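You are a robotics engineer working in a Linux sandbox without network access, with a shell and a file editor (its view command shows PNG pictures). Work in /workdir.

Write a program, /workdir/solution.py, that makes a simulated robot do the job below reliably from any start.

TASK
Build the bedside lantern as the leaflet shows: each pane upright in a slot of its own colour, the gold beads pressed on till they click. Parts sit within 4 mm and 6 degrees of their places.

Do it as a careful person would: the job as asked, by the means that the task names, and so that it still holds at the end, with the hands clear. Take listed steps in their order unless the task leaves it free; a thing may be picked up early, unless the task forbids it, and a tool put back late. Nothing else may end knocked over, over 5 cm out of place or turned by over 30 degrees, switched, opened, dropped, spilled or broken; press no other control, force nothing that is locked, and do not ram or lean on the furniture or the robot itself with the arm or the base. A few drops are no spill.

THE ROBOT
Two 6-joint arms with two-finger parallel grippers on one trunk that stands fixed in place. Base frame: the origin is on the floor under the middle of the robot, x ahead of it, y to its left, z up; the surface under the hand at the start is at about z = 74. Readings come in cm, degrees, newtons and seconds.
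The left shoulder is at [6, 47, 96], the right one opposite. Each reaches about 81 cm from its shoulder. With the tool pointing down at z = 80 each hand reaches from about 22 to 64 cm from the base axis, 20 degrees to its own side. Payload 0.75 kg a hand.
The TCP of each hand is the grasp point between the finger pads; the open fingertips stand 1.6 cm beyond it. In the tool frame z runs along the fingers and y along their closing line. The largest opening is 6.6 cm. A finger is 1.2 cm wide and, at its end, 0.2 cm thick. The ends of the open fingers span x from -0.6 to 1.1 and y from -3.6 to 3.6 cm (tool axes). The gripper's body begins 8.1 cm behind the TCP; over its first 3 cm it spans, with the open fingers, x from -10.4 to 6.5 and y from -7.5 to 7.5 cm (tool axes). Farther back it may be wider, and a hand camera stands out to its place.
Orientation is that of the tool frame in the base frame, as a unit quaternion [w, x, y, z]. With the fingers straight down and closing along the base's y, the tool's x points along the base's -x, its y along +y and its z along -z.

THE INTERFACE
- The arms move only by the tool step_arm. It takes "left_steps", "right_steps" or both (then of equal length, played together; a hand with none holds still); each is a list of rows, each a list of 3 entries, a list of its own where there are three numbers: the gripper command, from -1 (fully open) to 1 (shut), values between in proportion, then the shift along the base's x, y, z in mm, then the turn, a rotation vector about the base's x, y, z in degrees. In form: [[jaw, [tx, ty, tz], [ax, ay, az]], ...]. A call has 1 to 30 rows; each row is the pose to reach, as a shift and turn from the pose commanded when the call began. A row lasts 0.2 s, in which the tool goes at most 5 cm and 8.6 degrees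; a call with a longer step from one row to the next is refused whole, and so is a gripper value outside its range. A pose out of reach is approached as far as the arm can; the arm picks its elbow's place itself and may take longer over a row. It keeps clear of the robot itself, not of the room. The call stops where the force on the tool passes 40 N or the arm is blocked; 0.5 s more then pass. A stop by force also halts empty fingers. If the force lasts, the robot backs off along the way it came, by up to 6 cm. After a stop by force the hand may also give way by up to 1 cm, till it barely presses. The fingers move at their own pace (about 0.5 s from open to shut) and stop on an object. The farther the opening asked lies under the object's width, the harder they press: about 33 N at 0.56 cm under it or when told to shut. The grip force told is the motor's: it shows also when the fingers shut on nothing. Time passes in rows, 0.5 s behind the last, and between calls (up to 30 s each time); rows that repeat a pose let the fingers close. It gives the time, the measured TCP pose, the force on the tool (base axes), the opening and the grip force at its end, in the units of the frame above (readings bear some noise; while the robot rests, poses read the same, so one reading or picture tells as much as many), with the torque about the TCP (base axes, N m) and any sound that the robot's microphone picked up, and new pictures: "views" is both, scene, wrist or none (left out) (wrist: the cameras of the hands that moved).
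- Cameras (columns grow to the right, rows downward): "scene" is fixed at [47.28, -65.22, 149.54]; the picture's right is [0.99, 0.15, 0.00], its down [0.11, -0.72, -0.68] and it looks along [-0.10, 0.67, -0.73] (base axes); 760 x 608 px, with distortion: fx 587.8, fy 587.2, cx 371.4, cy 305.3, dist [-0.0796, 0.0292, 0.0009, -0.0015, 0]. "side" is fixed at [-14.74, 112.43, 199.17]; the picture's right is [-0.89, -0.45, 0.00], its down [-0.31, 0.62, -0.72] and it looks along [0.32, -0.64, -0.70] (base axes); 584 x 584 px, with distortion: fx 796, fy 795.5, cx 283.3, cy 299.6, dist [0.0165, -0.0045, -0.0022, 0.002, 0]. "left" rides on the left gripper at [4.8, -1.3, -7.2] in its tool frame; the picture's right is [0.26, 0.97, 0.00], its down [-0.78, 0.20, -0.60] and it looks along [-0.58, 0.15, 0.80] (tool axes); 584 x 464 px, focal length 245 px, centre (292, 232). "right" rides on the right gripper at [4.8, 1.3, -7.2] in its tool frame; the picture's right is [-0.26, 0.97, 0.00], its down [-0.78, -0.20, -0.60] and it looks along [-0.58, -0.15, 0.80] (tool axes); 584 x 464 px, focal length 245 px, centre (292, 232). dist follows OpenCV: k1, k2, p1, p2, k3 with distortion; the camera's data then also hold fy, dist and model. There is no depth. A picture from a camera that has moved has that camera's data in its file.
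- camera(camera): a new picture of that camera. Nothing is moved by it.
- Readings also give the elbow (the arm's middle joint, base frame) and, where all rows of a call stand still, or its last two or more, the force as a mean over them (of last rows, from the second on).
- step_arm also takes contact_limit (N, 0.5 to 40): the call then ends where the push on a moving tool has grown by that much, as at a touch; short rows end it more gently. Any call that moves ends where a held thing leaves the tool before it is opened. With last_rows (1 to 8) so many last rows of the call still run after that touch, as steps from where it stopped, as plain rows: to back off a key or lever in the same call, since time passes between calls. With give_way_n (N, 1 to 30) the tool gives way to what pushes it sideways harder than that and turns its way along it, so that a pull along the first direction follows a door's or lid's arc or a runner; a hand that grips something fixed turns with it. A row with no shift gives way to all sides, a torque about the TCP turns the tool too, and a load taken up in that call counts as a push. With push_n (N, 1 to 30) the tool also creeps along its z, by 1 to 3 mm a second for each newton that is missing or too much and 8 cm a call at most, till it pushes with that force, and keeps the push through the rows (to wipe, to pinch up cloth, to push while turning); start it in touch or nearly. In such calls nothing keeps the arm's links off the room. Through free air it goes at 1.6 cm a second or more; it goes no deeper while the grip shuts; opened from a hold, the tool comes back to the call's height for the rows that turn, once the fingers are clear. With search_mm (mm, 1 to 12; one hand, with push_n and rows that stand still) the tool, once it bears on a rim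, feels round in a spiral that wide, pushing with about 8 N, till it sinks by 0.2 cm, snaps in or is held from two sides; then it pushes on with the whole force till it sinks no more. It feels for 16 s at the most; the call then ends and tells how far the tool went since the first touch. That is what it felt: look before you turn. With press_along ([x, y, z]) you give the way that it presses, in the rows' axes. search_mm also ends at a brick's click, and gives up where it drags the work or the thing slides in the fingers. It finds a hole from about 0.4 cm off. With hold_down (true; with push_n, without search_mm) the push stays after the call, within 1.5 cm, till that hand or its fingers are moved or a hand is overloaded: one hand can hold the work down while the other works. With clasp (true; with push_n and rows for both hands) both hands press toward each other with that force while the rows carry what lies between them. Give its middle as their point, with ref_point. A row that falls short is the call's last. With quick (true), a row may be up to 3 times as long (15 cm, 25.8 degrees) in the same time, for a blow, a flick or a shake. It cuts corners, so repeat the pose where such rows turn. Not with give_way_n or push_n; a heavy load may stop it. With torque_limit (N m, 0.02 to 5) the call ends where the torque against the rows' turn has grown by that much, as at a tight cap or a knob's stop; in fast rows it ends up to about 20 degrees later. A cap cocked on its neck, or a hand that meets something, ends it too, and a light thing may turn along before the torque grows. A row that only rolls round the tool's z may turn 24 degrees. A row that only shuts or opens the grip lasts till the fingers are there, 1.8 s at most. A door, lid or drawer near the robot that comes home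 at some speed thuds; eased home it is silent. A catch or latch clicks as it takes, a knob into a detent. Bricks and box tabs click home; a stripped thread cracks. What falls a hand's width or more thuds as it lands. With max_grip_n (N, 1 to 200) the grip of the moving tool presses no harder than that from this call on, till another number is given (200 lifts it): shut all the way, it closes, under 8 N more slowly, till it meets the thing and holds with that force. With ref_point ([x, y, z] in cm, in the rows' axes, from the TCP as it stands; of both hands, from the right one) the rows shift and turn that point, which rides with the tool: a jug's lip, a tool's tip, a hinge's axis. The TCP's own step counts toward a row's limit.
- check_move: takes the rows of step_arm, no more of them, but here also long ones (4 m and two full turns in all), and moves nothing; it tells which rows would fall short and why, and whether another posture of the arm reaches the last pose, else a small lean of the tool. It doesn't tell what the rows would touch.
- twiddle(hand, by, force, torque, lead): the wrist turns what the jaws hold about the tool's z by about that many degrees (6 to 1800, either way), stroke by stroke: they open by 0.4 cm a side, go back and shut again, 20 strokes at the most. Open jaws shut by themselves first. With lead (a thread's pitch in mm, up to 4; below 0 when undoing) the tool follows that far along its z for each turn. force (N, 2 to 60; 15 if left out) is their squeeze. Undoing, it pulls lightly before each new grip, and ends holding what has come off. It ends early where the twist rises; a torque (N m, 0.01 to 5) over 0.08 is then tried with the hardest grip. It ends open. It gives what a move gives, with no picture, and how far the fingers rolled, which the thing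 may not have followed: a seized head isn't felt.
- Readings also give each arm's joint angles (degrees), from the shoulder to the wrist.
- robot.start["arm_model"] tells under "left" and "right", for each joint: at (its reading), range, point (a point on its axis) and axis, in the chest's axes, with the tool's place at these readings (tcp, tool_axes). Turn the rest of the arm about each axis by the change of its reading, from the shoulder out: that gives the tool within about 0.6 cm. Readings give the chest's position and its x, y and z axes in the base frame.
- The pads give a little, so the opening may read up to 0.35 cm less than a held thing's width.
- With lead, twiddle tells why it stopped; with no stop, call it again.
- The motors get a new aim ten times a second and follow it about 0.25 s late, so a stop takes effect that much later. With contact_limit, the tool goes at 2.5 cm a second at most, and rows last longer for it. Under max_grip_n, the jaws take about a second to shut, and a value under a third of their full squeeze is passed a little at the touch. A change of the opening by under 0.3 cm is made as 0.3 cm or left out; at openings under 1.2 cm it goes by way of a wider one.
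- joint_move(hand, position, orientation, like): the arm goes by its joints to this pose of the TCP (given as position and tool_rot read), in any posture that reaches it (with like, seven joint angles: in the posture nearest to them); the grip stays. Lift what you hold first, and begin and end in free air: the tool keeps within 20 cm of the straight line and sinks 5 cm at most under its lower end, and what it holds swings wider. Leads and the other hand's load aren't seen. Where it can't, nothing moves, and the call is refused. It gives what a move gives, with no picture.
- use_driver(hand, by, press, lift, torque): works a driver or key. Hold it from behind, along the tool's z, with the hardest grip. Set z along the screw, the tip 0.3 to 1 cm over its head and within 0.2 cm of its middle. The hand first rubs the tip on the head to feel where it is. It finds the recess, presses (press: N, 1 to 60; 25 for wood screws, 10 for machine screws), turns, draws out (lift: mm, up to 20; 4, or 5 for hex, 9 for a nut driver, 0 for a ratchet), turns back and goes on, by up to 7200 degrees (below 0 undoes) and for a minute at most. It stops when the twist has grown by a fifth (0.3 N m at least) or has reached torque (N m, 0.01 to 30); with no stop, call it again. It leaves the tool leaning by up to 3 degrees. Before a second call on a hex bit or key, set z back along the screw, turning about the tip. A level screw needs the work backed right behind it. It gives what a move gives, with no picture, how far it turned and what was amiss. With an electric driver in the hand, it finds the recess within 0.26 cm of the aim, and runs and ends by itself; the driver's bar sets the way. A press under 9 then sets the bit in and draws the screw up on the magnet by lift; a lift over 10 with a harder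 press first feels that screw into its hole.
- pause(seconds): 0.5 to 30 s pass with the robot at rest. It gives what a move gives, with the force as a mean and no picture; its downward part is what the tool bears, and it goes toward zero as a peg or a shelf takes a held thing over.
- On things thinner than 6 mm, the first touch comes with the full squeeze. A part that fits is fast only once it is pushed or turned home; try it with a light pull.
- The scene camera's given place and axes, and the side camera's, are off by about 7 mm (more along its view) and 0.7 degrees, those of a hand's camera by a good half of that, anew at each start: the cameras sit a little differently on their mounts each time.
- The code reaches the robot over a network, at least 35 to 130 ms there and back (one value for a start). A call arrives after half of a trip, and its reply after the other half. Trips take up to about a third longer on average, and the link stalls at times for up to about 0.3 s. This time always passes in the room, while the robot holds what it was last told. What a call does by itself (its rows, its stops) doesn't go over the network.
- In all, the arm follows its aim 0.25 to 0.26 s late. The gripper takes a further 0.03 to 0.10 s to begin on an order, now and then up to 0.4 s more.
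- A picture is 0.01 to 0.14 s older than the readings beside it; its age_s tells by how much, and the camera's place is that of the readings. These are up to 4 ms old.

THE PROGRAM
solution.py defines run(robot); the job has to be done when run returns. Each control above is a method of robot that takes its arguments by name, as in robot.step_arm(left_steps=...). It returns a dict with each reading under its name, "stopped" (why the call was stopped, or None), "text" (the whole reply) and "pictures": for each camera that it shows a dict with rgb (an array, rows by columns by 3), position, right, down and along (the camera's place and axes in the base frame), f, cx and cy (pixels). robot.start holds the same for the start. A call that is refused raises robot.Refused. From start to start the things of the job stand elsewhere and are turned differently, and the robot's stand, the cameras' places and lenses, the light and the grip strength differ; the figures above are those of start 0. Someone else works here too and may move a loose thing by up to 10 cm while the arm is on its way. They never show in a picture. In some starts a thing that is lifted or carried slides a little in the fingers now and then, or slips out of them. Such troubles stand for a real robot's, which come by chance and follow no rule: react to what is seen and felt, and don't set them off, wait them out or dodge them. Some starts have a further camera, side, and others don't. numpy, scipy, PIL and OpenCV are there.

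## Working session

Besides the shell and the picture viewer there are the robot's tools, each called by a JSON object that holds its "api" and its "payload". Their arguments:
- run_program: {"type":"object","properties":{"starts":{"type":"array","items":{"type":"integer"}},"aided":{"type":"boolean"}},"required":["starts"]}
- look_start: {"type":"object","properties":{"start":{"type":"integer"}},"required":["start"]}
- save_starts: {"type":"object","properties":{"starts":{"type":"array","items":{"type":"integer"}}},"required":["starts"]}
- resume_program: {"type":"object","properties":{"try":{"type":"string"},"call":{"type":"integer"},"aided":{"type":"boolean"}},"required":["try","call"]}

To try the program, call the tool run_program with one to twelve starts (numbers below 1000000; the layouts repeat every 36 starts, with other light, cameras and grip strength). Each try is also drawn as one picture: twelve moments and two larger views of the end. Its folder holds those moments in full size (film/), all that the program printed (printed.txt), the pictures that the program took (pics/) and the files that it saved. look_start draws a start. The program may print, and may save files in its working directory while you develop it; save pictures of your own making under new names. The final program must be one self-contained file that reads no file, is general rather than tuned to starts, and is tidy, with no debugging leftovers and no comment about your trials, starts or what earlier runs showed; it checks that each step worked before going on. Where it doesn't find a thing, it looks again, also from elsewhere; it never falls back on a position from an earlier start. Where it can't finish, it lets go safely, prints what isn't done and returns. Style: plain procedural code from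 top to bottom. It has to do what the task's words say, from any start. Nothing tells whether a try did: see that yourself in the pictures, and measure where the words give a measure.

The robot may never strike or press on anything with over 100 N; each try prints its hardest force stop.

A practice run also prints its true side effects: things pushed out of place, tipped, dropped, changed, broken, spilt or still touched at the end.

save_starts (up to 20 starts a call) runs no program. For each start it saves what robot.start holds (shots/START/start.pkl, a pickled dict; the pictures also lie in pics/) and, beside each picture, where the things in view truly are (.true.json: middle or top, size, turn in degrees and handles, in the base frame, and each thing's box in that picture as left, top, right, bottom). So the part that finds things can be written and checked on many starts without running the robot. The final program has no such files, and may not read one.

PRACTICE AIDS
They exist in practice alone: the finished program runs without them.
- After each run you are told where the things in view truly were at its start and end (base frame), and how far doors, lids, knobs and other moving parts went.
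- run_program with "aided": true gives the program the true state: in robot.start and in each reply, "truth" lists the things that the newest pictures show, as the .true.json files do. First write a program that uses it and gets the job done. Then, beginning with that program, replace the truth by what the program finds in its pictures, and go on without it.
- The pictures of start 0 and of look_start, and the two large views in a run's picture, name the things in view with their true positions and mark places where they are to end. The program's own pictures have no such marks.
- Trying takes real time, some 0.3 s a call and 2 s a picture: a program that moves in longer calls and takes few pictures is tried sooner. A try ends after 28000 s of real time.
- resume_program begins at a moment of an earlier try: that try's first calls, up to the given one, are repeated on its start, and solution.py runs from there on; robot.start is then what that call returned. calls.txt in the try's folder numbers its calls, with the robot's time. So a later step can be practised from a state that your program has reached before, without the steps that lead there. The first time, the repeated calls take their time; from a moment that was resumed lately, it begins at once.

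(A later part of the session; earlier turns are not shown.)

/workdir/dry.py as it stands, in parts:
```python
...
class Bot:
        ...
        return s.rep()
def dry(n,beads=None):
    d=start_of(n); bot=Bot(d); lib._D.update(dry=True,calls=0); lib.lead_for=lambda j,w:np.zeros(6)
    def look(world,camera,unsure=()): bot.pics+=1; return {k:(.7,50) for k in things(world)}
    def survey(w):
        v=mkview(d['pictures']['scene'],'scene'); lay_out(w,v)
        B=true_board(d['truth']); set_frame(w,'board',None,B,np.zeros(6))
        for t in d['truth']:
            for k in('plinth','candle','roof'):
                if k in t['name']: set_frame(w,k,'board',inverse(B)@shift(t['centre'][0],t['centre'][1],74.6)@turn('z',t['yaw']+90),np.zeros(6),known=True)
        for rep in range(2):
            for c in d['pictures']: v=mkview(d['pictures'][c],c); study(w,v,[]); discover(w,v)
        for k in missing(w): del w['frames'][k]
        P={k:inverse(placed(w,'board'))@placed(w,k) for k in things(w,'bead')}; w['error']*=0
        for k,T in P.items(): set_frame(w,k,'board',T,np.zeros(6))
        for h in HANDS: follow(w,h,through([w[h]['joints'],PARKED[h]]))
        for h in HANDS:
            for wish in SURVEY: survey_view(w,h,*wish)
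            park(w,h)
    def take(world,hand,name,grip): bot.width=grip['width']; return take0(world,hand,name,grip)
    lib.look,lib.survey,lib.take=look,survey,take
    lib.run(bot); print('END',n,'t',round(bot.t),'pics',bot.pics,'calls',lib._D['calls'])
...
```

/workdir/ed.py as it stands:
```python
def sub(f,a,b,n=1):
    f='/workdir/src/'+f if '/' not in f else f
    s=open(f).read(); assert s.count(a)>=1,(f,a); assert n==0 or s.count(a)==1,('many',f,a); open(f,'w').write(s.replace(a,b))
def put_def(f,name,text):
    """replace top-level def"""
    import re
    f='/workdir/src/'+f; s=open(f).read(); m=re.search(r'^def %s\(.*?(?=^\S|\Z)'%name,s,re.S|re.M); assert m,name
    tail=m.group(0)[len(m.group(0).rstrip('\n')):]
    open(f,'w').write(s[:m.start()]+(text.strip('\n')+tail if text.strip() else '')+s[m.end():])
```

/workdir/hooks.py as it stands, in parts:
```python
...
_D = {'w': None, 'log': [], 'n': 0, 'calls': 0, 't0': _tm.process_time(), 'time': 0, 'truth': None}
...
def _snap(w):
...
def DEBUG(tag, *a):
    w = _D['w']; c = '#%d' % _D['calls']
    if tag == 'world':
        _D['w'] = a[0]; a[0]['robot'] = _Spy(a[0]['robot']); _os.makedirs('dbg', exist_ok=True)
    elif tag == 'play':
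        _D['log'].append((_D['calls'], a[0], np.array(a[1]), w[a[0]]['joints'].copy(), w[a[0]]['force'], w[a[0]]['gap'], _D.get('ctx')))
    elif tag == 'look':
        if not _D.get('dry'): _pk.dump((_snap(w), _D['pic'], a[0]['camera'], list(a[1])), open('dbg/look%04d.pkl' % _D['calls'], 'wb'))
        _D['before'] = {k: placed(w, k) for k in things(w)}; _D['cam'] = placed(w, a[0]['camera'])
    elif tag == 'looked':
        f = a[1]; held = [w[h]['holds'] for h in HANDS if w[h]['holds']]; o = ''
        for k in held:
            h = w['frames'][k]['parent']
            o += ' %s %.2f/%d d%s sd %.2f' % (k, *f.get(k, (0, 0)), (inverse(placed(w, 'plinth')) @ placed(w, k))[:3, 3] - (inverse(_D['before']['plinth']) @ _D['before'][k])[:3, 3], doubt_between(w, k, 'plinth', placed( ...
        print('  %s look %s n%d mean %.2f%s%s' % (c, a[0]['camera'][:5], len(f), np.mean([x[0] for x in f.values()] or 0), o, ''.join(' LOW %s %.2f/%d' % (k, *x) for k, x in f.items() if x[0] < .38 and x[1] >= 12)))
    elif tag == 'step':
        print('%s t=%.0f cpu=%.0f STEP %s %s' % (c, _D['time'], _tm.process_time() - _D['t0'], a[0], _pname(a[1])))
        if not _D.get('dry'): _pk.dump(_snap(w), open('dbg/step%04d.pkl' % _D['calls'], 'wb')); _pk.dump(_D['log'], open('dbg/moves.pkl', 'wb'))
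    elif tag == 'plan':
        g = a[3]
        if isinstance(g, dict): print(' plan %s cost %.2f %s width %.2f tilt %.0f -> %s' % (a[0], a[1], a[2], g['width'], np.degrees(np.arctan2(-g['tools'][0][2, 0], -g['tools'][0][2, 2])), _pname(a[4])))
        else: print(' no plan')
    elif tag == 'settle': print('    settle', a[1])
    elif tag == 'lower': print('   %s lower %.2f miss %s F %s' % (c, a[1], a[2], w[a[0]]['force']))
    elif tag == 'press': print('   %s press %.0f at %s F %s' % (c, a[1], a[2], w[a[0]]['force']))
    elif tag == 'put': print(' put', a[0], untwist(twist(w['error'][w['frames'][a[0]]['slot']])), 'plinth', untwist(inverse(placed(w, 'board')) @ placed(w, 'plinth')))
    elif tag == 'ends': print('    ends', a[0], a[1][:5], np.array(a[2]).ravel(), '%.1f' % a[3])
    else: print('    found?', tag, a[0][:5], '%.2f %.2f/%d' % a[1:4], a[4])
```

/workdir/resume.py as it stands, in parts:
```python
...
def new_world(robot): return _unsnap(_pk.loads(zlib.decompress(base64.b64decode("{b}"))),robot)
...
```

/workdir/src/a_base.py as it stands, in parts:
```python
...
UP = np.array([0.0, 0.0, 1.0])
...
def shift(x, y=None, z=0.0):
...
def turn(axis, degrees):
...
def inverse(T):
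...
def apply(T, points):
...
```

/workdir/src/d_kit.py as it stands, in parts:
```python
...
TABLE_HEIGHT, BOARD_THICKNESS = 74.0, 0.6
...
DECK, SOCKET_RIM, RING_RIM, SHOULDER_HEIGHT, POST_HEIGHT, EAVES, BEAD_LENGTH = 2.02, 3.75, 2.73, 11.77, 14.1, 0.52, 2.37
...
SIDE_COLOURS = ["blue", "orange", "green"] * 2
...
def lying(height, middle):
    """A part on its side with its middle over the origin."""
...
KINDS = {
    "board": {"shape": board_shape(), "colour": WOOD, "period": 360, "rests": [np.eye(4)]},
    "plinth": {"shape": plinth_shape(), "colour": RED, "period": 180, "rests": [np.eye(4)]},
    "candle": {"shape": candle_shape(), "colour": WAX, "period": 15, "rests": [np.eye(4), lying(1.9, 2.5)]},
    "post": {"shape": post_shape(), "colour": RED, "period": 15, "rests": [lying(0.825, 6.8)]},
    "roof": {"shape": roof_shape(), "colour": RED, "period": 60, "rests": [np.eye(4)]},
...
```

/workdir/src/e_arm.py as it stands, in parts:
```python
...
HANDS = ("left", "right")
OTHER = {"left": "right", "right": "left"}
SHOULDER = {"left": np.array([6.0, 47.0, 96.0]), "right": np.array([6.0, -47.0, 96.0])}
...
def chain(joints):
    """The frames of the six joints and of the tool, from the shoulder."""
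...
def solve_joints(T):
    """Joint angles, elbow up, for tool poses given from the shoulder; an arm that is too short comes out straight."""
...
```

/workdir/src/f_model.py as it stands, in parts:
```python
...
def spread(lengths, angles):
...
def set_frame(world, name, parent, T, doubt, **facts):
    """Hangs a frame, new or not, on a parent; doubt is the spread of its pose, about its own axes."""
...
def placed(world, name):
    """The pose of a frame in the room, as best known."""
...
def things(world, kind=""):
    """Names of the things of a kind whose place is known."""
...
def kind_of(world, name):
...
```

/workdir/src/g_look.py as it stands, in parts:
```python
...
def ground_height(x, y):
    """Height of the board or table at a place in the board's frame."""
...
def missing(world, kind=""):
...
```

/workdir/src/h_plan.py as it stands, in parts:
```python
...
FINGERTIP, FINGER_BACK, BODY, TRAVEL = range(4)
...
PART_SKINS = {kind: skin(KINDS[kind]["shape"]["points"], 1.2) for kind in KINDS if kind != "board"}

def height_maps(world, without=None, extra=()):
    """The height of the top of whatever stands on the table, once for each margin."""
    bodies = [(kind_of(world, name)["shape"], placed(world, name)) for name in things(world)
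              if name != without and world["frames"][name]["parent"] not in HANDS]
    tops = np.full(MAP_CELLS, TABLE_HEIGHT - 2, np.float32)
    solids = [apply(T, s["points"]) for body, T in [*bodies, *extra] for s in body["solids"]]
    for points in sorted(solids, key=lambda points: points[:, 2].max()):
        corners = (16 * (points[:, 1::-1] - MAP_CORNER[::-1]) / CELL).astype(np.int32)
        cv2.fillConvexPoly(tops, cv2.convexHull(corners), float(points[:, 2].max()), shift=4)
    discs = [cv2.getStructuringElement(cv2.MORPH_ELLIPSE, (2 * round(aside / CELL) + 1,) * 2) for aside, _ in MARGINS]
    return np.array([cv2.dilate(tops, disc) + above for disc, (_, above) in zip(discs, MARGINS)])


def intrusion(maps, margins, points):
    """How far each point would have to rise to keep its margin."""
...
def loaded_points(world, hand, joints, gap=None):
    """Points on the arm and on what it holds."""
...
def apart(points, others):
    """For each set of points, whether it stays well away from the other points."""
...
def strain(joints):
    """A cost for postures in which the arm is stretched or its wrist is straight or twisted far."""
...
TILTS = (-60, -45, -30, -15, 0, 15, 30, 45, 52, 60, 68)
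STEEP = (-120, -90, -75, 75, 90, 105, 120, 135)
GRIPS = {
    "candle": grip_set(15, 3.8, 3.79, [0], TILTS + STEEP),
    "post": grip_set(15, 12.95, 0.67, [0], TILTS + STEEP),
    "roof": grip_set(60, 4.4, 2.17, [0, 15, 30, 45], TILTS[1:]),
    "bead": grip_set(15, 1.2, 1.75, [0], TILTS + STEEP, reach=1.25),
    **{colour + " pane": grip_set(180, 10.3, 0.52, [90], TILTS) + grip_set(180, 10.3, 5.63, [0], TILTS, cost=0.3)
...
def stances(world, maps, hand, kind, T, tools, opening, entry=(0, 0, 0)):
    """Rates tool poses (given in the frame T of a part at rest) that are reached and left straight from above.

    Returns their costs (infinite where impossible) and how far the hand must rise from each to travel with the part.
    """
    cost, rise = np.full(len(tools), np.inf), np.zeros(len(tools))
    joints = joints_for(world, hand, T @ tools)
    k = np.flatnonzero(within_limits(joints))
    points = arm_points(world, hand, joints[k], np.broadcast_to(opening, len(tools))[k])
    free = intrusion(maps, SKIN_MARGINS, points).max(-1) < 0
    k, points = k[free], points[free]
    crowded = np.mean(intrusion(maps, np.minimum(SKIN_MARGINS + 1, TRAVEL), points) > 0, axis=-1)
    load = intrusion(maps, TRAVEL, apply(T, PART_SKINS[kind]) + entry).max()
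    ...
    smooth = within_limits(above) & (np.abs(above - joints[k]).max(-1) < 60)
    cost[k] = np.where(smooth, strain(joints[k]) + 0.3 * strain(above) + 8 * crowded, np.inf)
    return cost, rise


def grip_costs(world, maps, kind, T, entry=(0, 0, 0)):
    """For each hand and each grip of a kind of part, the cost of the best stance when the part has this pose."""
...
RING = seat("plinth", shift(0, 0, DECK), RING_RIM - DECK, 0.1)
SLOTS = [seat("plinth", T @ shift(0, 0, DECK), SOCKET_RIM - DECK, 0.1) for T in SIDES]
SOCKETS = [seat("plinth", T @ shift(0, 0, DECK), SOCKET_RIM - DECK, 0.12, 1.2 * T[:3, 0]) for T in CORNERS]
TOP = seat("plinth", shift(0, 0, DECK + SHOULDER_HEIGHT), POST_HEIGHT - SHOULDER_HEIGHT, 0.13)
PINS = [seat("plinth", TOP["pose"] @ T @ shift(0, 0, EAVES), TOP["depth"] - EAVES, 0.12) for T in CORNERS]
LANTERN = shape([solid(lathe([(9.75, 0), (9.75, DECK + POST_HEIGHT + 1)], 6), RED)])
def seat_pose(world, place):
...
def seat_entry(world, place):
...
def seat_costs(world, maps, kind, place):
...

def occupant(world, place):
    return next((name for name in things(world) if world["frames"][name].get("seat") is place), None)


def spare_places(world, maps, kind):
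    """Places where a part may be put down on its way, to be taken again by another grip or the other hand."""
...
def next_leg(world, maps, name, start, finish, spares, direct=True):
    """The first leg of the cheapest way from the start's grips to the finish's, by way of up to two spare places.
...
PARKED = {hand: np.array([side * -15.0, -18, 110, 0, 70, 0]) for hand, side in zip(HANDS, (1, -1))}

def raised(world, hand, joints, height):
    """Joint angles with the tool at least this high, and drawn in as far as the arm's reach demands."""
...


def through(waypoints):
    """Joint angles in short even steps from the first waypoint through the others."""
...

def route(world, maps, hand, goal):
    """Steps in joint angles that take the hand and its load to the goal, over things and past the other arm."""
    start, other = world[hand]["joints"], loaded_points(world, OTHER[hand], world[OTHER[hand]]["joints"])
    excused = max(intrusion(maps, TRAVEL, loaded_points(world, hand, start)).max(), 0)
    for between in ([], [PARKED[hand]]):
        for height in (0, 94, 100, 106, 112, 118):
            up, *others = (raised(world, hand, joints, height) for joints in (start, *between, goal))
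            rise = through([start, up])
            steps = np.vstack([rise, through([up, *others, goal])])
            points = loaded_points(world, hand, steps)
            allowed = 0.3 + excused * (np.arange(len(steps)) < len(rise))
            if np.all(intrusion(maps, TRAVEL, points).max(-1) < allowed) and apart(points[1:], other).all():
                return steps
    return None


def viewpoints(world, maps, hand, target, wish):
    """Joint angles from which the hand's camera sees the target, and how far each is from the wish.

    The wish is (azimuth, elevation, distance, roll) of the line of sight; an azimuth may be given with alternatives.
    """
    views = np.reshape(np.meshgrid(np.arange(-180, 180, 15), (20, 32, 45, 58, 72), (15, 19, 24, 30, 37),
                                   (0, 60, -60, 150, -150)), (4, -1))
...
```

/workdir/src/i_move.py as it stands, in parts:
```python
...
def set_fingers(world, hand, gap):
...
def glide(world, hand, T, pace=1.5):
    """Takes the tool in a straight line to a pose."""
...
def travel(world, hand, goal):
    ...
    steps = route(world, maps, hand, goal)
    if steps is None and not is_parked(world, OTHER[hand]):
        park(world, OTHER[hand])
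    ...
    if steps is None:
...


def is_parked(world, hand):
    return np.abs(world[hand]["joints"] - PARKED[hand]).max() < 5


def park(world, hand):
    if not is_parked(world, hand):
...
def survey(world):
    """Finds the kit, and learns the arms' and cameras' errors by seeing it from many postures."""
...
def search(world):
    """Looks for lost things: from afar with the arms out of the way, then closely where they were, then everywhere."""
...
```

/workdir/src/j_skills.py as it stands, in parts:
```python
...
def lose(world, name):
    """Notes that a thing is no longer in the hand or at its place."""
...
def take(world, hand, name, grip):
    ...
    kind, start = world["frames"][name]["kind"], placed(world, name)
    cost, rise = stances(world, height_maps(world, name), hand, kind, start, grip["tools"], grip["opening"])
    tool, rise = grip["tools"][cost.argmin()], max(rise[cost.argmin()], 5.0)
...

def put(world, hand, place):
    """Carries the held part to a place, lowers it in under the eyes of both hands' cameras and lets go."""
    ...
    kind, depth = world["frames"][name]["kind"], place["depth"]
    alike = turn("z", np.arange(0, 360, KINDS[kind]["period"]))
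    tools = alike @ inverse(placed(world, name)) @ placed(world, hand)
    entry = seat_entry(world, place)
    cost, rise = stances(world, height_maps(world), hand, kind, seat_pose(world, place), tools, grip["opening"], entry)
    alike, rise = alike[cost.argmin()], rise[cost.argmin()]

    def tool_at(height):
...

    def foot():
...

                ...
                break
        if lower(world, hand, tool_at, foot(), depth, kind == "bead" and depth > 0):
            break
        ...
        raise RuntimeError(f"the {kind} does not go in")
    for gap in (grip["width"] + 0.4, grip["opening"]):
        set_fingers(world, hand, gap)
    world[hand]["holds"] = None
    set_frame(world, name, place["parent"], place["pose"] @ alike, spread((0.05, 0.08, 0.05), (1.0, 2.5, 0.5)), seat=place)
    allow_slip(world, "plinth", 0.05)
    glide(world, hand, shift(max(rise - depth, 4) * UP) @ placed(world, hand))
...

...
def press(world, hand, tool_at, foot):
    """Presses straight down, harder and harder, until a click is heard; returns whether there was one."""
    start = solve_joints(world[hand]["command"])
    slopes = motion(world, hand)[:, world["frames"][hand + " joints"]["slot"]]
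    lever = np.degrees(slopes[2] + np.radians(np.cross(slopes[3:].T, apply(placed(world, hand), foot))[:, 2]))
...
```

```bash
cd /workdir && ls runs && ls runs/016* | head -20 && ls runs/016*/film && tail -60 runs/016*/printed.txt | cut -c1-260
```

```text
002_start1
004_start0
005_start0
006_start0
006_start1
007_start1
008_start0
008_start14
008_start4
009_start0
010_start3
010_start9
011_start3
012_start0
013_start0
014_start0
015_start0
016_start0
calls.txt
dbg
film
film.png
pics
printed.txt
solution.py
00_364s.png
01_411s.png
02_436s.png
03_485s.png
04_538s.png
05_569s.png
06_634s.png
07_669s.png
08_743s.png
09_785s.png
10_827s.png
11_879s.png
    settle [ 0.12 -0.06  0.01]
  #559 look left  n7 mean 0.52 bead 1 0.50/66 d[-0.03 -0.08  0.03] sd 0.07
    settle [ 0.11 -0.06 -0.02]
   #560 lower -0.10 miss [-0.02 -0.15  0.19] F [-3.1  4.8  2.7]
   #561 lower -0.10 miss [ 0.02 -0.15  0.05] F [ 0.8 -1.7  1.5]
    ends bead 5 left  [ 0.46 53.    0.32 72.  ] 7.3
  #565 look left  n9 mean 0.46 LOW pane 2 0.19/27
 put bead 1 [-0.08 -0.03 -0.01  0.23 -3.4   0.01] plinth [-0.07  0.01  0.    0.04 -0.1  -0.17]
#565 t=814 cpu=13 STEP bead pin0
 plan bead 1 cost 0.95 left width 1.75 tilt 30 -> pin0
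  #569 look left  n7 mean 0.56 LOW plinth 0.37/47 LOW pane 2 0.33/16
  #571 look left  n5 mean 0.47 LOW plinth 0.25/32
    settle [-0.15 -0.05 -0.24]
    settle [-0.19  0.05 -0.04]
    settle [-0.16  0.17 -0.19]
    settle [-0.07  0.19 -0.18]
  #577 look left  n8 mean 0.54 bead 1 0.70/48 d[-0.06 -0.14 -0.08] sd 0.10 LOW pane 2 0.25/51
  #582 look left  n5 mean 0.52 bead 1 0.63/56 d[-0.    0.07 -0.05] sd 0.07 LOW post 0 0.38/26
  #583 look right n8 mean 0.70 bead 1 0.75/15 d[-0.16 -0.02  0.16] sd 0.04
Trouble with a bead: the straight way is out of reach.
#583 t=843 cpu=14 STEP bead pin0
  #586 look left  n6 mean 0.52 bead 1 0.70/57 d[ 0.03 -0.06 -0.04] sd 0.15 LOW plinth 0.35/53 LOW pane 2 0.20/47
  #587 look left  n6 mean 0.50 bead 1 0.70/56 d[-0.01  0.04 -0.01] sd 0.12 LOW plinth 0.38/54 LOW pane 2 0.18/44
    settle [ 0.16 -0.07  0.03]
  #590 look left  n6 mean 0.34 bead 1 0.61/58 d[-0.04 -0.1   0.03] sd 0.11 LOW plinth 0.32/42 LOW pane 2 0.02/13
    settle [ 0.19 -0.01  0.01]
   #591 lower -0.10 miss [ 0.12 -0.    0.06] F [-5.1  3.6  3.6]
   #592 lower -0.10 miss [ 0.21 -0.04  0.07] F [0.3 0.  1.4]
  #596 look left  n7 mean 0.54 LOW plinth 0.36/48 LOW pane 2 0.35/18
 put bead 1 [ 0.08 -0.13 -0.05  0.06  2.74 -0.01] plinth [-0.08 -0.04  0.    0.   -0.06 -0.02]
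#596 t=860 cpu=15 STEP bead pin0
 plan bead 1 cost 0.75 left width 1.75 tilt -45 -> pin0
    ends bead 5 left  [ 0.49 52.    0.35 72.  ] 14.5
  #600 look left  n9 mean 0.46 LOW post 1 0.27/12 LOW pane 2 0.05/12
  #602 look left  n5 mean 0.45 LOW plinth 0.12/19
    settle [-0.02  0.1  -0.25]
    settle [-0.06  0.07  0.13]
    ends bead 5 left  [ 0.52 50.    0.35 65.  ] 23.1
  #606 look left  n8 mean 0.53 bead 1 0.61/57 d[-0.02  0.11  0.16] sd 0.11 LOW pane 2 0.09/35
Trouble with a bead: there is no free path.
#608 t=879 cpu=15 STEP bead pin0
Trouble with a bead: there is no free path.
#608 t=879 cpu=16 STEP bead pin0
Trouble with a bead: there is no free path.
#608 t=879 cpu=16 STEP bead pin0
Trouble with a bead: there is no free path.
#608 t=879 cpu=16 STEP bead pin0
Trouble with a bead: there is no free path.
Not done: the bead and what follows it.
Traceback (most recent call last):
  File "solution.py", line 1451, in run
    park(world, hand)
    ~~~~^^^^^^^^^^^^^
  File "solution.py", line 1118, in park
    raise RuntimeError("there is no free path")
RuntimeError: there is no free path
```

View /workdir/start0/pics/000_scene.png

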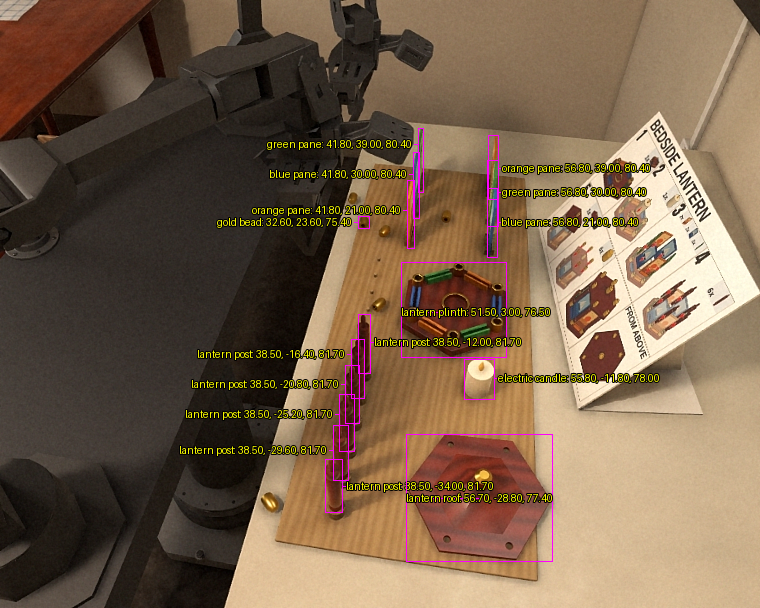

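```bash
cd /workdir && grep -n "STEP\|plan\|Trouble" runs/016_start0/printed.txt | cut -c1-160 | head -50; ls runs/016_start0/dbg | grep step; cat vl.py; cat mont.py
```

```text
1:#354 t=0 cpu=0 STEP post socket5
2: plan post 2 cost 0.56 right width 0.67 tilt 45 -> socket5
21:#382 t=554 cpu=2 STEP post socket2
22: plan post 3 cost 0.48 right width 0.67 tilt 45 -> socket2
64:#427 t=609 cpu=4 STEP post socket4
65: plan post 4 cost 0.12 right width 0.67 tilt 30 -> socket4
84:#453 t=646 cpu=6 STEP post socket3
85: plan post 5 cost 0.13 right width 0.67 tilt 30 -> socket3
104:#482 t=690 cpu=7 STEP roof top
105: plan roof cost 0.32 right width 2.17 tilt 45 -> top
129:#511 t=729 cpu=9 STEP bead pin0
130: plan bead 5 cost 6.33 left width 1.75 tilt -45 -> spare[-16.  15.   0.]
146:#536 t=770 cpu=11 STEP bead pin0
147: plan bead 5 cost 0.97 left width 1.75 tilt 30 -> pin0
149:Trouble with a bead: the bead is not where it was.
150:#540 t=778 cpu=11 STEP bead pin0
154: plan bead 1 cost 6.19 left width 1.75 tilt -45 -> spare[-16.  15.   0.]
169:#565 t=814 cpu=13 STEP bead pin0
170: plan bead 1 cost 0.95 left width 1.75 tilt 30 -> pin0
180:Trouble with a bead: the straight way is out of reach.
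181:#583 t=843 cpu=14 STEP bead pin0
191:#596 t=860 cpu=15 STEP bead pin0
192: plan bead 1 cost 0.75 left width 1.75 tilt -45 -> pin0
200:Trouble with a bead: there is no free path.
201:#608 t=879 cpu=15 STEP bead pin0
202:Trouble with a bead: there is no free path.
203:#608 t=879 cpu=16 STEP bead pin0
204:Trouble with a bead: there is no free path.
205:#608 t=879 cpu=16 STEP bead pin0
206:Trouble with a bead: there is no free path.
207:#608 t=879 cpu=16 STEP bead pin0
208:Trouble with a bead: there is no free path.
step0354.pkl
step0382.pkl
step0427.pkl
step0453.pkl
step0482.pkl
step0511.pkl
step0536.pkl
step0540.pkl
step0565.pkl
step0583.pkl
step0596.pkl
step0608.pkl
# python3 vl.py RUN CALL... : replays study() on these looks and draws overlays (option -z name: zoom on thing; -n no overlay)
from lib import *
import lib
exec(open('hooks.py').read().split('def DEBUG')[0],lib.__dict__)
def load_look(run,c):
    d=glob.glob(f'/workdir/runs/{run}*')[0]
    s,pic,cam,unsure=pickle.load(open(f'{d}/dbg/look{c:04d}.pkl','rb')); w=lib._unsnap(s)
    num=lambda x:int(os.path.basename(x).split('_')[0])
    pics=sorted([x for x in glob.glob(f'{d}/pics/*.png') if num(x)>0],key=num)
    L=sorted(glob.glob(f'{d}/dbg/look*.pkl')); f=[pics[L.index(f'{d}/dbg/look{c:04d}.pkl')-len(L)]]; assert cam.split()[0] in f[0]
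    pic=dict(pic,rgb=cv2.imread(f[0])[...,::-1]); v=prepare(pic); v['camera']=cam
    return w,v,unsure
if __name__=='__main__':
    a=sys.argv[1:]; z=None; sc=1.0
    if '-z' in a: i=a.index('-z'); z=a[i+1]; del a[i:i+2]
    if '-s' in a: i=a.index('-s'); sc=float(a[i+1]); del a[i:i+2]
    plain='-n' in a; a=[x for x in a if x!='-n']
    ims=[]
    for c in a[1:]:
        plain=c.endswith('n'); c=c.rstrip('n'); w,v,unsure=load_look(a[0],int(c)); f=study(w,v,unsure); print(c,v['camera'],fs(f))
        k=3 if z else sc
        im=overlay(w,v,k,['board'][:0] or None) if not plain else None
        if plain:
            im=cv2.resize(np.clip(255*(v['rgb']/255)**.8,0,255).astype(np.uint8)[...,::-1],None,fx=k,fy=k,interpolation=cv2.INTER_CUBIC)
            if v['camera'][0] in 'lr': im=im[::-1,::-1].copy()
        if z:
            p=project(v,placed(w,v['camera']),apply(placed(w,z),middle_of(w,z)))[0]*k
            if v['camera'][0] in 'lr': p=np.array(im.shape[1::-1])-p
            R=int(300*sc); im=np.pad(im,((2*R,2*R),(2*R,2*R),(0,0))); x,y=(np.clip(p,-R,np.array(im.shape[1::-1])-3*R)+2*R).astype(int); im=im[y-R:y+R,x-R:x+R].copy()
        cv2.putText(im,c,(4,16),0,.6,(255,255,255),2); ims.append(im)
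    grid(ims,min(len(ims),2 if ims[0].shape[1]>500 else 3))
import cv2,numpy as np,sys
def mont(files,cols,scale=1,rot=False,out='v/a.png',crop=None):
    ims=[]
    for f in files:
        im=cv2.imread(f)
        if crop: im=im[crop[1]:crop[3],crop[0]:crop[2]]
        if rot: im=im[::-1,::-1].copy()
        if scale!=1: im=cv2.resize(im,None,fx=scale,fy=scale,interpolation=cv2.INTER_CUBIC if scale>1 else cv2.INTER_AREA)
        im=im.copy()
        cv2.putText(im,f.split('/')[-1][:-4],(3,14),0,0.5,(0,255,255),1)
        ims.append(im)
    H=max(i.shape[0] for i in ims);W=max(i.shape[1] for i in ims)
    ims=[np.pad(i,((0,H-i.shape[0]),(0,W-i.shape[1]),(0,0))) for i in ims]
    while len(ims)%cols: ims.append(ims[0]*0)
    cv2.imwrite(out,np.vstack([np.hstack(ims[i:i+cols]) for i in range(0,len(ims),cols)]))
if __name__=='__main__':
    import argparse
    a=argparse.ArgumentParser();a.add_argument('dir');a.add_argument('names',nargs='+');a.add_argument('-c',type=int,default=3);a.add_argument('-s',type=float,default=1);a.add_argument('-r',action='store_true');a.add_argument('-k',type=int,nargs=4)
    a=a.parse_args()
    import glob
    fs=[f for n in a.names for f in sorted(glob.glob(f'{a.dir}/{n}*.png'))]
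    mont(fs,a.c,a.s,a.r,crop=a.k)
```

```bash
cd /workdir && cat > src/k_job.py <<'EOF'


# ---------------------------------------------------------------- the job

STEPS = [[("candle", RING)], [(colour + " pane", slot) for colour, slot in zip(SIDE_COLOURS, SLOTS)],
         [("post", socket) for socket in SOCKETS], [("roof", TOP)], [("bead", pin) for pin in PINS]]


def is_done(world, kind, place):
    frame = world["frames"].get(occupant(world, place), {})
    return frame.get("kind") == kind and frame["fast"]


def open_tasks(world):
    """What is left of the first of the leaflet's steps that is not complete; the hardest place to reach comes first."""
    for step in STEPS:
        tasks = [task for task in step if not is_done(world, *task)]
        if tasks:
            maps = height_maps(world, things(world, tasks[0][0].split()[-1]))
            return sorted(tasks, key=lambda task: (occupant(world, task[1]) is not None, -seat_costs(world, maps, *task).min()))
    return []


def loose_parts(world, kind):
    finished = [occupant(world, place) for step in STEPS for part, place in step if is_done(world, part, place)]
    return [name for name in things(world, kind) if name not in finished]


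def best_leg(world, kind, place):
    """The first leg of the cheapest way for any loose part of the kind: (cost, hand, grip, spare place, part)."""
    legs = [(np.inf, None, None, None, None)]
    for detours in (False, True):
        for name in loose_parts(world, kind) if legs[0][0] > 4 else []:
            maps = height_maps(world, [name])
            start, finish = grip_costs(world, maps, kind, placed(world, name)), seat_costs(world, maps, kind, place)
            legs.append((*next_leg(world, maps, name, start, finish, spare_places(world, maps, kind) * detours), name))
        legs.sort(key=lambda leg: leg[0])
    return legs[0]


def rescue_leg(world):
    """A leg that takes away a bead which the finished lantern would shield from the hands, if there is one."""
    lantern = [(LANTERN, placed(world, "plinth"))]
    taller = [name for name in things(world) if name != "board" and not name.startswith("bead")]
    for name in loose_parts(world, "bead") if occupant(world, TOP) is None else []:
        later = grip_costs(world, height_maps(world, taller + [name], lantern), "bead", placed(world, name))
        if later.min() > 2.5:
            maps, bare = height_maps(world, [name], lantern), height_maps(world, taller)
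            start = grip_costs(world, height_maps(world, [name]), "bead", placed(world, name))
            finish = np.min([seat_costs(world, bare, "bead", pin) for pin in PINS], axis=0)
            leg = next_leg(world, maps, name, start, finish, spare_places(world, maps, "bead"), direct=False)
            DEBUG("rescue", name, later.min(), start.min(), leg[0])
            if start.min() < later.min() - 1 and np.isfinite(leg[0]):
                return *leg, name
    return None


def unload(world, hand, wishes):
    """Puts the held part in the first of the wished (place, for good) that its grip can reach, else in a spare place."""
    kind, maps = world["frames"][world[hand]["holds"]]["kind"], height_maps(world)

    def cost(place):
        return load_stances(world, maps, hand, place)[0].min() + place["toll"]

    for place, final in wishes + [(place, False) for place in sorted(spare_places(world, maps, kind), key=cost)]:
        if np.isfinite(cost(place)) and occupant(world, place) is None:
            return put(world, hand, place, final)
    raise RuntimeError(f"there is nowhere to put the {kind}")


def advance(world, tasks):
    """Moves one part by one leg of its way; returns whether there was a way."""
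    for hand in HANDS:
        if world[hand]["holds"]:
            kind = world["frames"][world[hand]["holds"]]["kind"]
            unload(world, hand, [(place, True) for part, place in tasks if part == kind])
            return True
    search(world)
    leg, wishes = rescue_leg(world), []
    for kind, place in tasks if leg is None else []:
        leg = best_leg(world, kind, place)
        wishes = [(place, True)] + [(other, True) for part, other in tasks if part == kind]
        if np.isfinite(leg[0]):
            break
    cost, hand, grip, spare, name = leg
    DEBUG("plan", name, cost, hand, grip, spare or (wishes[0][0] if wishes else None))
    if np.isfinite(cost):
        take(world, hand, name, grip)
        unload(world, hand, [(spare, False)] if spare else wishes)
    return np.isfinite(cost)


def back_off(world):
    """After trouble: notes what has left the fingers and takes the hands straight up until they are clear."""
    for hand in HANDS:
        if world[hand]["holds"] and world[hand]["gap"] < max(world[hand]["grip"]["width"] - 0.6, 0.15):
            lose(world, world[hand]["holds"])
        if world[hand]["holds"] is None and world[hand]["jaw"] == 1:
            set_fingers(world, hand, world[hand]["grip"]["opening"])
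        depth = intrusion(height_maps(world), TRAVEL, loaded_points(world, hand, world[hand]["joints"])).max()
        if depth > 0.3:
            glide(world, hand, shift(min(depth + 0.5, 6) * UP) @ placed(world, hand))


def attempt(world, action, *arguments):
    """Runs an action and returns its result; after trouble, reports it and returns None."""
    try:
        return action(world, *arguments)
    except (RuntimeError, world["robot"].Refused) as trouble:
        print(f"Trouble: {trouble}.")
        return None


def run(robot):
    world = new_world(robot)
    DEBUG("world", world)
    survey(world)
    search(world)
    for _ in range(70):
        tasks = open_tasks(world)
        if not tasks:
            break
        DEBUG("step", *tasks[0])
        moved = attempt(world, advance, tasks)
        if moved is None:
            attempt(world, back_off)
        elif not moved:
            break
    for hand in HANDS:
        attempt(world, park, hand)
    left_over = [kind for step in STEPS for kind, place in step if not is_done(world, kind, place)]
    print("Not done: " + ", ".join(left_over) + "." if left_over else "The lantern is built.")
    DEBUG("end")
EOF
cat > /tmp/e1.py <<'EOF'
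import sys; sys.path.insert(0,'/workdir')
from ed import *
sub('h_plan.py','def height_maps(world, without=None, extra=()):','def height_maps(world, without=(), extra=()):')
sub('h_plan.py','if name != without and world','if name not in without and world')
sub('h_plan.py','''    cost[k] = np.where(smooth, strain(joints[k]) + 0.3 * strain(above) + 8 * crowded, np.inf)''',
'''    slanted = ((T @ tools[k])[:, 2, 1] / 0.3) ** 2
    cost[k] = np.where(smooth, strain(joints[k]) + 0.3 * strain(above) + 8 * crowded + slanted, np.inf)''')
sub('h_plan.py','''def occupant(world, place):''','''def load_stances(world, maps, hand, place):
    """Rates the ways to put the held part in a place: costs, rises, and the turns of the part that they stand for."""
    name = world[hand]["holds"]
    turns = turn("z", np.arange(0, 360, kind_of(world, name)["period"]))
    tools = turns @ inverse(placed(world, name)) @ placed(world, hand)
    return *stances(world, maps, hand, world["frames"][name]["kind"], seat_pose(world, place), tools,
                    world[hand]["grip"]["opening"], seat_entry(world, place)), turns


def occupant(world, place):''')
sub('h_plan.py','''STEEP = (-120, -90, -75, 75, 90, 105, 120, 135)
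''','''STEEP = (-120, -90, -75, 75, 90, 105, 120, 135)
END_TO_END = {"tools": turn("z", np.arange(0, 360, 15)) @ shift(0, 0, BEAD_LENGTH / 2) @ turn("x", 90) @ shift(-0.3, 0, -1.25),
              "width": BEAD_LENGTH, "point": np.array([0, 0, BEAD_LENGTH / 2]), "opening": BEAD_LENGTH + 1.6, "cost": 0.3}
''')
sub('h_plan.py','TILTS + STEEP, reach=1.25),','TILTS + STEEP, reach=1.25) + [END_TO_END, {**END_TO_END, "tools": END_TO_END["tools"] @ shift(0.6, 0) @ turn("z", 180)}],')
put_def('h_plan.py','route','''
def route(world, maps, hand, goal):
    """Steps in joint angles that take the hand and its load to the goal, over things and past the other arm."""
    start, other = world[hand]["joints"], loaded_points(world, OTHER[hand], world[OTHER[hand]]["joints"])
    is_far = np.linalg.norm((chain(goal)[6] - chain(start)[6])[:2, 3]) > 5
    for margin in (TRAVEL, BODY, FINGER_BACK):
        excused = max(intrusion(maps, margin, loaded_points(world, hand, start)).max(), 0)
        for between in ([], [PARKED[hand]]):
            for height in (0, 86, 90, 95, 100, 106, 112, 118):
                up, *others = (raised(world, hand, joints, height) for joints in (start, *between, goal))
                rise, across = through([start, up]), through([up, *others])
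                steps = np.vstack([rise, across, through([others[-1], goal])])
                points = loaded_points(world, hand, steps)
                allowed = 0.3 + excused * (np.arange(len(steps)) < len(rise))
                is_low = points[len(rise):len(rise) + len(across), :, 2].min() < TABLE_HEIGHT + 8
                if (np.all(intrusion(maps, margin, points).max(-1) < allowed) and not (is_far and is_low)
                        and apart(points[1:], other).all()):
                    return steps
        if not is_parked(world, OTHER[hand]) and not apart(points[1:], other).all():
            break
    return None
''')
sub('h_plan.py','''def raised(world''','''def is_parked(world, hand):
    return np.abs(world[hand]["joints"] - PARKED[hand]).max() < 5


def raised(world''')
put_def('i_move.py','is_parked','')
sub('j_skills.py','height_maps(world, name), hand','height_maps(world, [name]), hand')
sub('j_skills.py','def put(world, hand, place):','def put(world, hand, place, final):')
sub('j_skills.py','''    alike = turn("z", np.arange(0, 360, KINDS[kind]["period"]))
    tools = alike @ inverse(placed(world, name)) @ placed(world, hand)
    entry = seat_entry(world, place)
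    cost, rise = stances(world, height_maps(world), hand, kind, seat_pose(world, place), tools, grip["opening"], entry)
    alike, rise = alike[cost.argmin()], rise[cost.argmin()]
''','''    cost, rise, turns = load_stances(world, height_maps(world), hand, place)
    alike, rise, entry = turns[cost.argmin()], rise[cost.argmin()], seat_entry(world, place)
''')
sub('j_skills.py','''        if lower(world, hand, tool_at, foot(), depth, kind == "bead" and depth > 0):''','''        if lower(world, hand, tool_at, foot(), depth, 0.6 if kind == "bead" and depth else -0.1):''')
sub('j_skills.py','''    for gap in (grip["width"] + 0.4, grip["opening"]):
        set_fingers(world, hand, gap)
    world[hand]["holds"] = None
    set_frame(world, name, place["parent"], place["pose"] @ alike, spread((0.05, 0.08, 0.05), (1.0, 2.5, 0.5)), seat=place)
''','''    fast = kind != "bead" or final and press(world, hand, tool_at, foot())
    for gap in (grip["width"] + 0.4, grip["width"] + 0.4, grip["opening"]):
        set_fingers(world, hand, gap)
    world[hand]["holds"] = None
    set_frame(world, name, place["parent"], place["pose"] @ alike, spread((0.05, 0.08, 0.05 if fast else 0.3), (1.0, 2.5, 0.5)),
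              seat=place, fast=fast)
''')
put_def('j_skills.py','lower','''
def lower(world, hand, tool_at, foot, depth, end):
    """Lowers the part in steps until its foot is this high over its seat; returns whether it went that far."""
    for height in np.linspace(depth - 0.1, end, int((depth - end) / 0.65) + 2):
        glide(world, hand, tool_at(height), 0.4)
        miss = apply(placed(world, hand), foot) - apply(tool_at(height), foot)
        DEBUG("lower", hand, height, miss)
        if miss[2] > 0.38 and height + miss[2] > end + 0.4:
            return False
    return True
''')
sub('j_skills.py','''    start = solve_joints(world[hand]["command"])
    slopes''','''    glide(world, hand, tool_at(0.1), 0.3)
    start = solve_joints(world[hand]["command"])
    slopes''')
sub('/workdir/hooks.py','''    elif tag == 'settle':''','''    elif tag == 'end': _pk.dump(_D['log'], open('dbg/moves.pkl', 'wb')); _pk.dump(_snap(w), open('dbg/end.pkl', 'wb')); print('END t=%.0f cpu=%.0f calls=%d' % (_D['time'], _tm.process_time() - _D['t0'], _D['calls']))
    elif tag == 'rescue': print(' rescue %s later %.1f now %.1f way %.1f' % a)
    elif tag == 'settle':''')
EOF
python3 /tmp/e1.py && cat > /tmp/e2.py <<'EOF'
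s=open('/workdir/dry.py').read()
s=s.replace("""        for k in missing(w): del w['frames'][k]
""","""        rg=np.random.default_rng(n+seed)
        for k in missing(w):
            while True:
                x,y=rg.uniform(-22,-8),rg.uniform(-40,40)
                T=shift(x,y,ground_height(x,y))@turn('z',rg.uniform(0,360))@lying(.875,1.15)
                if abs(x+20)>1.3 and intrusion(height_maps(w),BODY,apply(B@T,PART_SKINS['bead'])+(0,0,1.3)).max()<0: break
            set_frame(w,k,'board',T,np.zeros(6),known=True,seat=None)
""").replace("def dry(n,beads=None):","def dry(n,seed=0):")
open('/workdir/dry.py','w').write(s)
EOF
python3 /tmp/e2.py; export OMP_NUM_THREADS=1 OPENBLAS_NUM_THREADS=1; time python3 dry.py 0 | grep -v "settle\|lower\|click\|press\| put \|found" | cut -c1-150
```

```text
#22 t=87 cpu=4 STEP candle ring
 plan candle cost 0.23 right width 3.79 tilt 30 -> ring
#39 t=113 cpu=4 STEP blue pane slot0
 plan pane 3 cost 1.54 left width 5.63 tilt 52 -> slot0
#60 t=151 cpu=4 STEP green pane slot2
 plan pane 4 cost 0.21 left width 0.52 tilt 15 -> slot2
#78 t=182 cpu=5 STEP blue pane slot3
 plan pane 1 cost 0.28 left width 0.52 tilt 30 -> slot3
#98 t=222 cpu=5 STEP green pane slot5
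 plan pane 5 cost 0.49 left width 0.52 tilt 45 -> slot4
#119 t=268 cpu=5 STEP green pane slot5
 plan pane 0 cost 0.19 left width 0.52 tilt 30 -> slot1
#137 t=298 cpu=6 STEP green pane slot5
 no plan
Not done: green pane, post, post, post, post, post, post, roof, bead, bead, bead, bead, bead, bead.
END t=309 cpu=6 calls=141
END 0 t 309 pics 70 calls 141
real	0m6.241s
user	0m6.019s
sys	0m0.123s
```

```bash
cd /workdir && cat > /tmp/e1.py <<'EOF'
import sys; sys.path.insert(0,'/workdir')
from ed import *
put_def('k_job.py','open_tasks','''
def open_tasks(world):
    """What is left of the first incomplete step; places far from the hand that serves them come first."""
    def distance(task):
        hands = {"pane": ["left"], "post": ["right"]}.get(task[0].split()[-1], HANDS)
        return min(np.linalg.norm(seat_pose(world, task[1])[:2, 3] - SHOULDER[hand][:2]) for hand in hands)

    for step in STEPS:
        tasks = [task for task in step if not is_done(world, *task)]
        if tasks:
            return sorted(tasks, key=lambda task: (occupant(world, task[1]) is not None, -distance(task)))
    return []
''')
EOF
python3 /tmp/e1.py; cat > dall.sh <<'EOF'
export OMP_NUM_THREADS=1 OPENBLAS_NUM_THREADS=1
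mkdir -p /tmp/dry; echo "$@" | tr ' ' '\n' | xargs -P2 -I{} sh -c 'python3 dry.py {} > /tmp/dry/{}.txt 2>&1'
for n in "$@"; do python3 - $n <<'PY'
import sys,re
n=sys.argv[1]; t=open(f'/tmp/dry/{n}.txt').read()
P=re.findall(r' plan (\w+)\s?\d? cost (\S+) (\w)\w+ width (\S+) tilt (\S+) -> (\S+)',t)
hard=' '.join(f"{k[:2]}{h}{ti}{'e' if w=='2.37' else ''}:{float(c):.0f}>{d[:6]}" for k,c,h,w,ti,d in P if float(c)>3)
print(n,len(P),'trouble',t.count('Trouble'),re.findall(r'Not done.*|Error.*',t),re.findall(r'END t=\d+',t),hard)
PY
done
EOF
time sh dall.sh $(seq 0 35)
```

```text
0 21 trouble 0 ['Not done: bead.'] ['END t=855'] bel52:4>pin3 bel-117e:7>spare[
1 20 trouble 0 ['Not done: bead.'] ['END t=835'] bel-180e:7>spare[
2 6 trouble 0 ['Not done: blue pane, post, post, post, post, post, post, roof, bead, bead, bead, bead, bead, bead.'] ['END t=315'] 
3 19 trouble 0 ['Not done: bead.'] ['END t=800'] 
4 24 trouble 0 [] ['END t=971'] ber-117e:8>spare[ bel52:4>pin3 bel-75:6>pin3 bel-180e:7>spare[
5 20 trouble 0 ['Not done: bead.'] ['END t=845'] ber60:4>pin2
6 23 trouble 0 [] ['END t=990'] bel52:4>pin3 ber-117e:8>spare[ ber-180e:8>spare[
7 8 trouble 0 ['Not done: blue pane, post, post, post, post, post, post, roof, bead, bead, bead, bead, bead, bead.'] ['END t=381'] pal30:4>slot2 pal45:5>slot3 pal52:6>slot3
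8 25 trouble 0 [] ['END t=1031'] bel-90:5>pin5 bel-90:5>pin5 bel-117e:7>spare[ ber-120:9>spare[ bel-120:9>spare[
9 21 trouble 0 [] ['END t=855'] ber-180e:7>spare[
10 7 trouble 0 ['Not done: blue pane, post, post, post, post, post, post, roof, bead, bead, bead, bead, bead, bead.'] ['END t=356'] pal30:3>slot2 pal45:4>slot3
11 23 trouble 0 [] ['END t=982'] bel45:7>pin1 bel-30:4>pin5 ber-75:5>pin2 ber-117e:8>spare[
12 7 trouble 0 ['Not done: blue pane, post, post, post, post, post, post, roof, bead, bead, bead, bead, bead, bead.'] ['END t=359'] pal30:3>slot2 pal45:4>slot3
13 23 trouble 0 [] ['END t=976'] bel52:7>pin1 bel-30:4>pin5 bel-117e:7>spare[ bel-180e:8>spare[
14 21 trouble 0 [] ['END t=855'] ber-117e:8>spare[
15 6 trouble 0 ['Not done: blue pane, post, post, post, post, post, post, roof, bead, bead, bead, bead, bead, bead.'] ['END t=293'] 
16 6 trouble 0 ['Not done: blue pane, post, post, post, post, post, post, roof, bead, bead, bead, bead, bead, bead.'] ['END t=317'] 
17 22 trouble 0 [] ['END t=912'] bel-180e:7>spare[ ber-117e:8>spare[
18 20 trouble 0 [] ['END t=843'] 
19 23 trouble 0 [] ['END t=1004'] bel-180e:7>spare[ ber-180e:8>spare[ bel-120:9>spare[
20 21 trouble 0 [] ['END t=862'] ber-180e:8>spare[
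21 8 trouble 0 ['Not done: blue pane, post, post, post, post, post, post, roof, bead, bead, bead, bead, bead, bead.'] ['END t=392'] ber-180e:7>spare[ pal30:3>slot2 pal-60:5>slot4 pal68:3>slot3
22 21 trouble 0 ['Not done: bead.'] ['END t=856'] ber-117e:7>spare[ bel-180e:7>spare[
23 6 trouble 0 ['Not done: blue pane, post, post, post, post, post, post, roof, bead, bead, bead, bead, bead, bead.'] ['END t=317'] 
24 6 trouble 0 ['Not done: blue pane, post, post, post, post, post, post, roof, bead, bead, bead, bead, bead, bead.'] ['END t=316'] 
25 7 trouble 0 ['Not done: blue pane, post, post, post, post, post, post, roof, bead, bead, bead, bead, bead, bead.'] ['END t=354'] pal30:3>slot2 pal45:4>slot3
26 2 trouble 0 ['Not done: blue pane, green pane, blue pane, orange pane, green pane, post, post, post, post, post, post, roof, bead, bead, bead, bead, bead, bead.'] ['END t=162'] pal52:6>slot1
27 6 trouble 0 ['Not done: blue pane, post, post, post, post, post, post, roof, bead, bead, bead, bead, bead, bead.'] ['END t=314'] 
28 20 trouble 1 ['Not done: bead.'] ['END t=848'] pal68:3>slot0 bel-180e:7>spare[
29 21 trouble 0 [] ['END t=852'] ber-117e:8>spare[
30 6 trouble 0 ['Not done: blue pane, post, post, post, post, post, post, roof, bead, bead, bead, bead, bead, bead.'] ['END t=322'] 
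31 22 trouble 0 [] ['END t=901'] ber105:4>pin4 bel-180e:8>spare[ ber-180e:8>spare[
32 6 trouble 0 ['Not done: blue pane, post, post, post, post, post, post, roof, bead, bead, bead, bead, bead, bead.'] ['END t=313'] 
33 19 trouble 0 ['Not done: bead.'] ['END t=808'] 
34 7 trouble 0 ['Not done: blue pane, post, post, post, post, post, post, roof, bead, bead, bead, bead, bead, bead.'] ['END t=325'] bel-117e:19>spare[
35 2 trouble 0 ['Not done: blue pane, orange pane, blue pane, orange pane, green pane, post, post, post, post, post, post, roof, bead, bead, bead, bead, bead, bead.'] ['END t=163'] pal45:4>slot2
real	3m13.932s
user	6m18.043s
sys	0m3.524s
```

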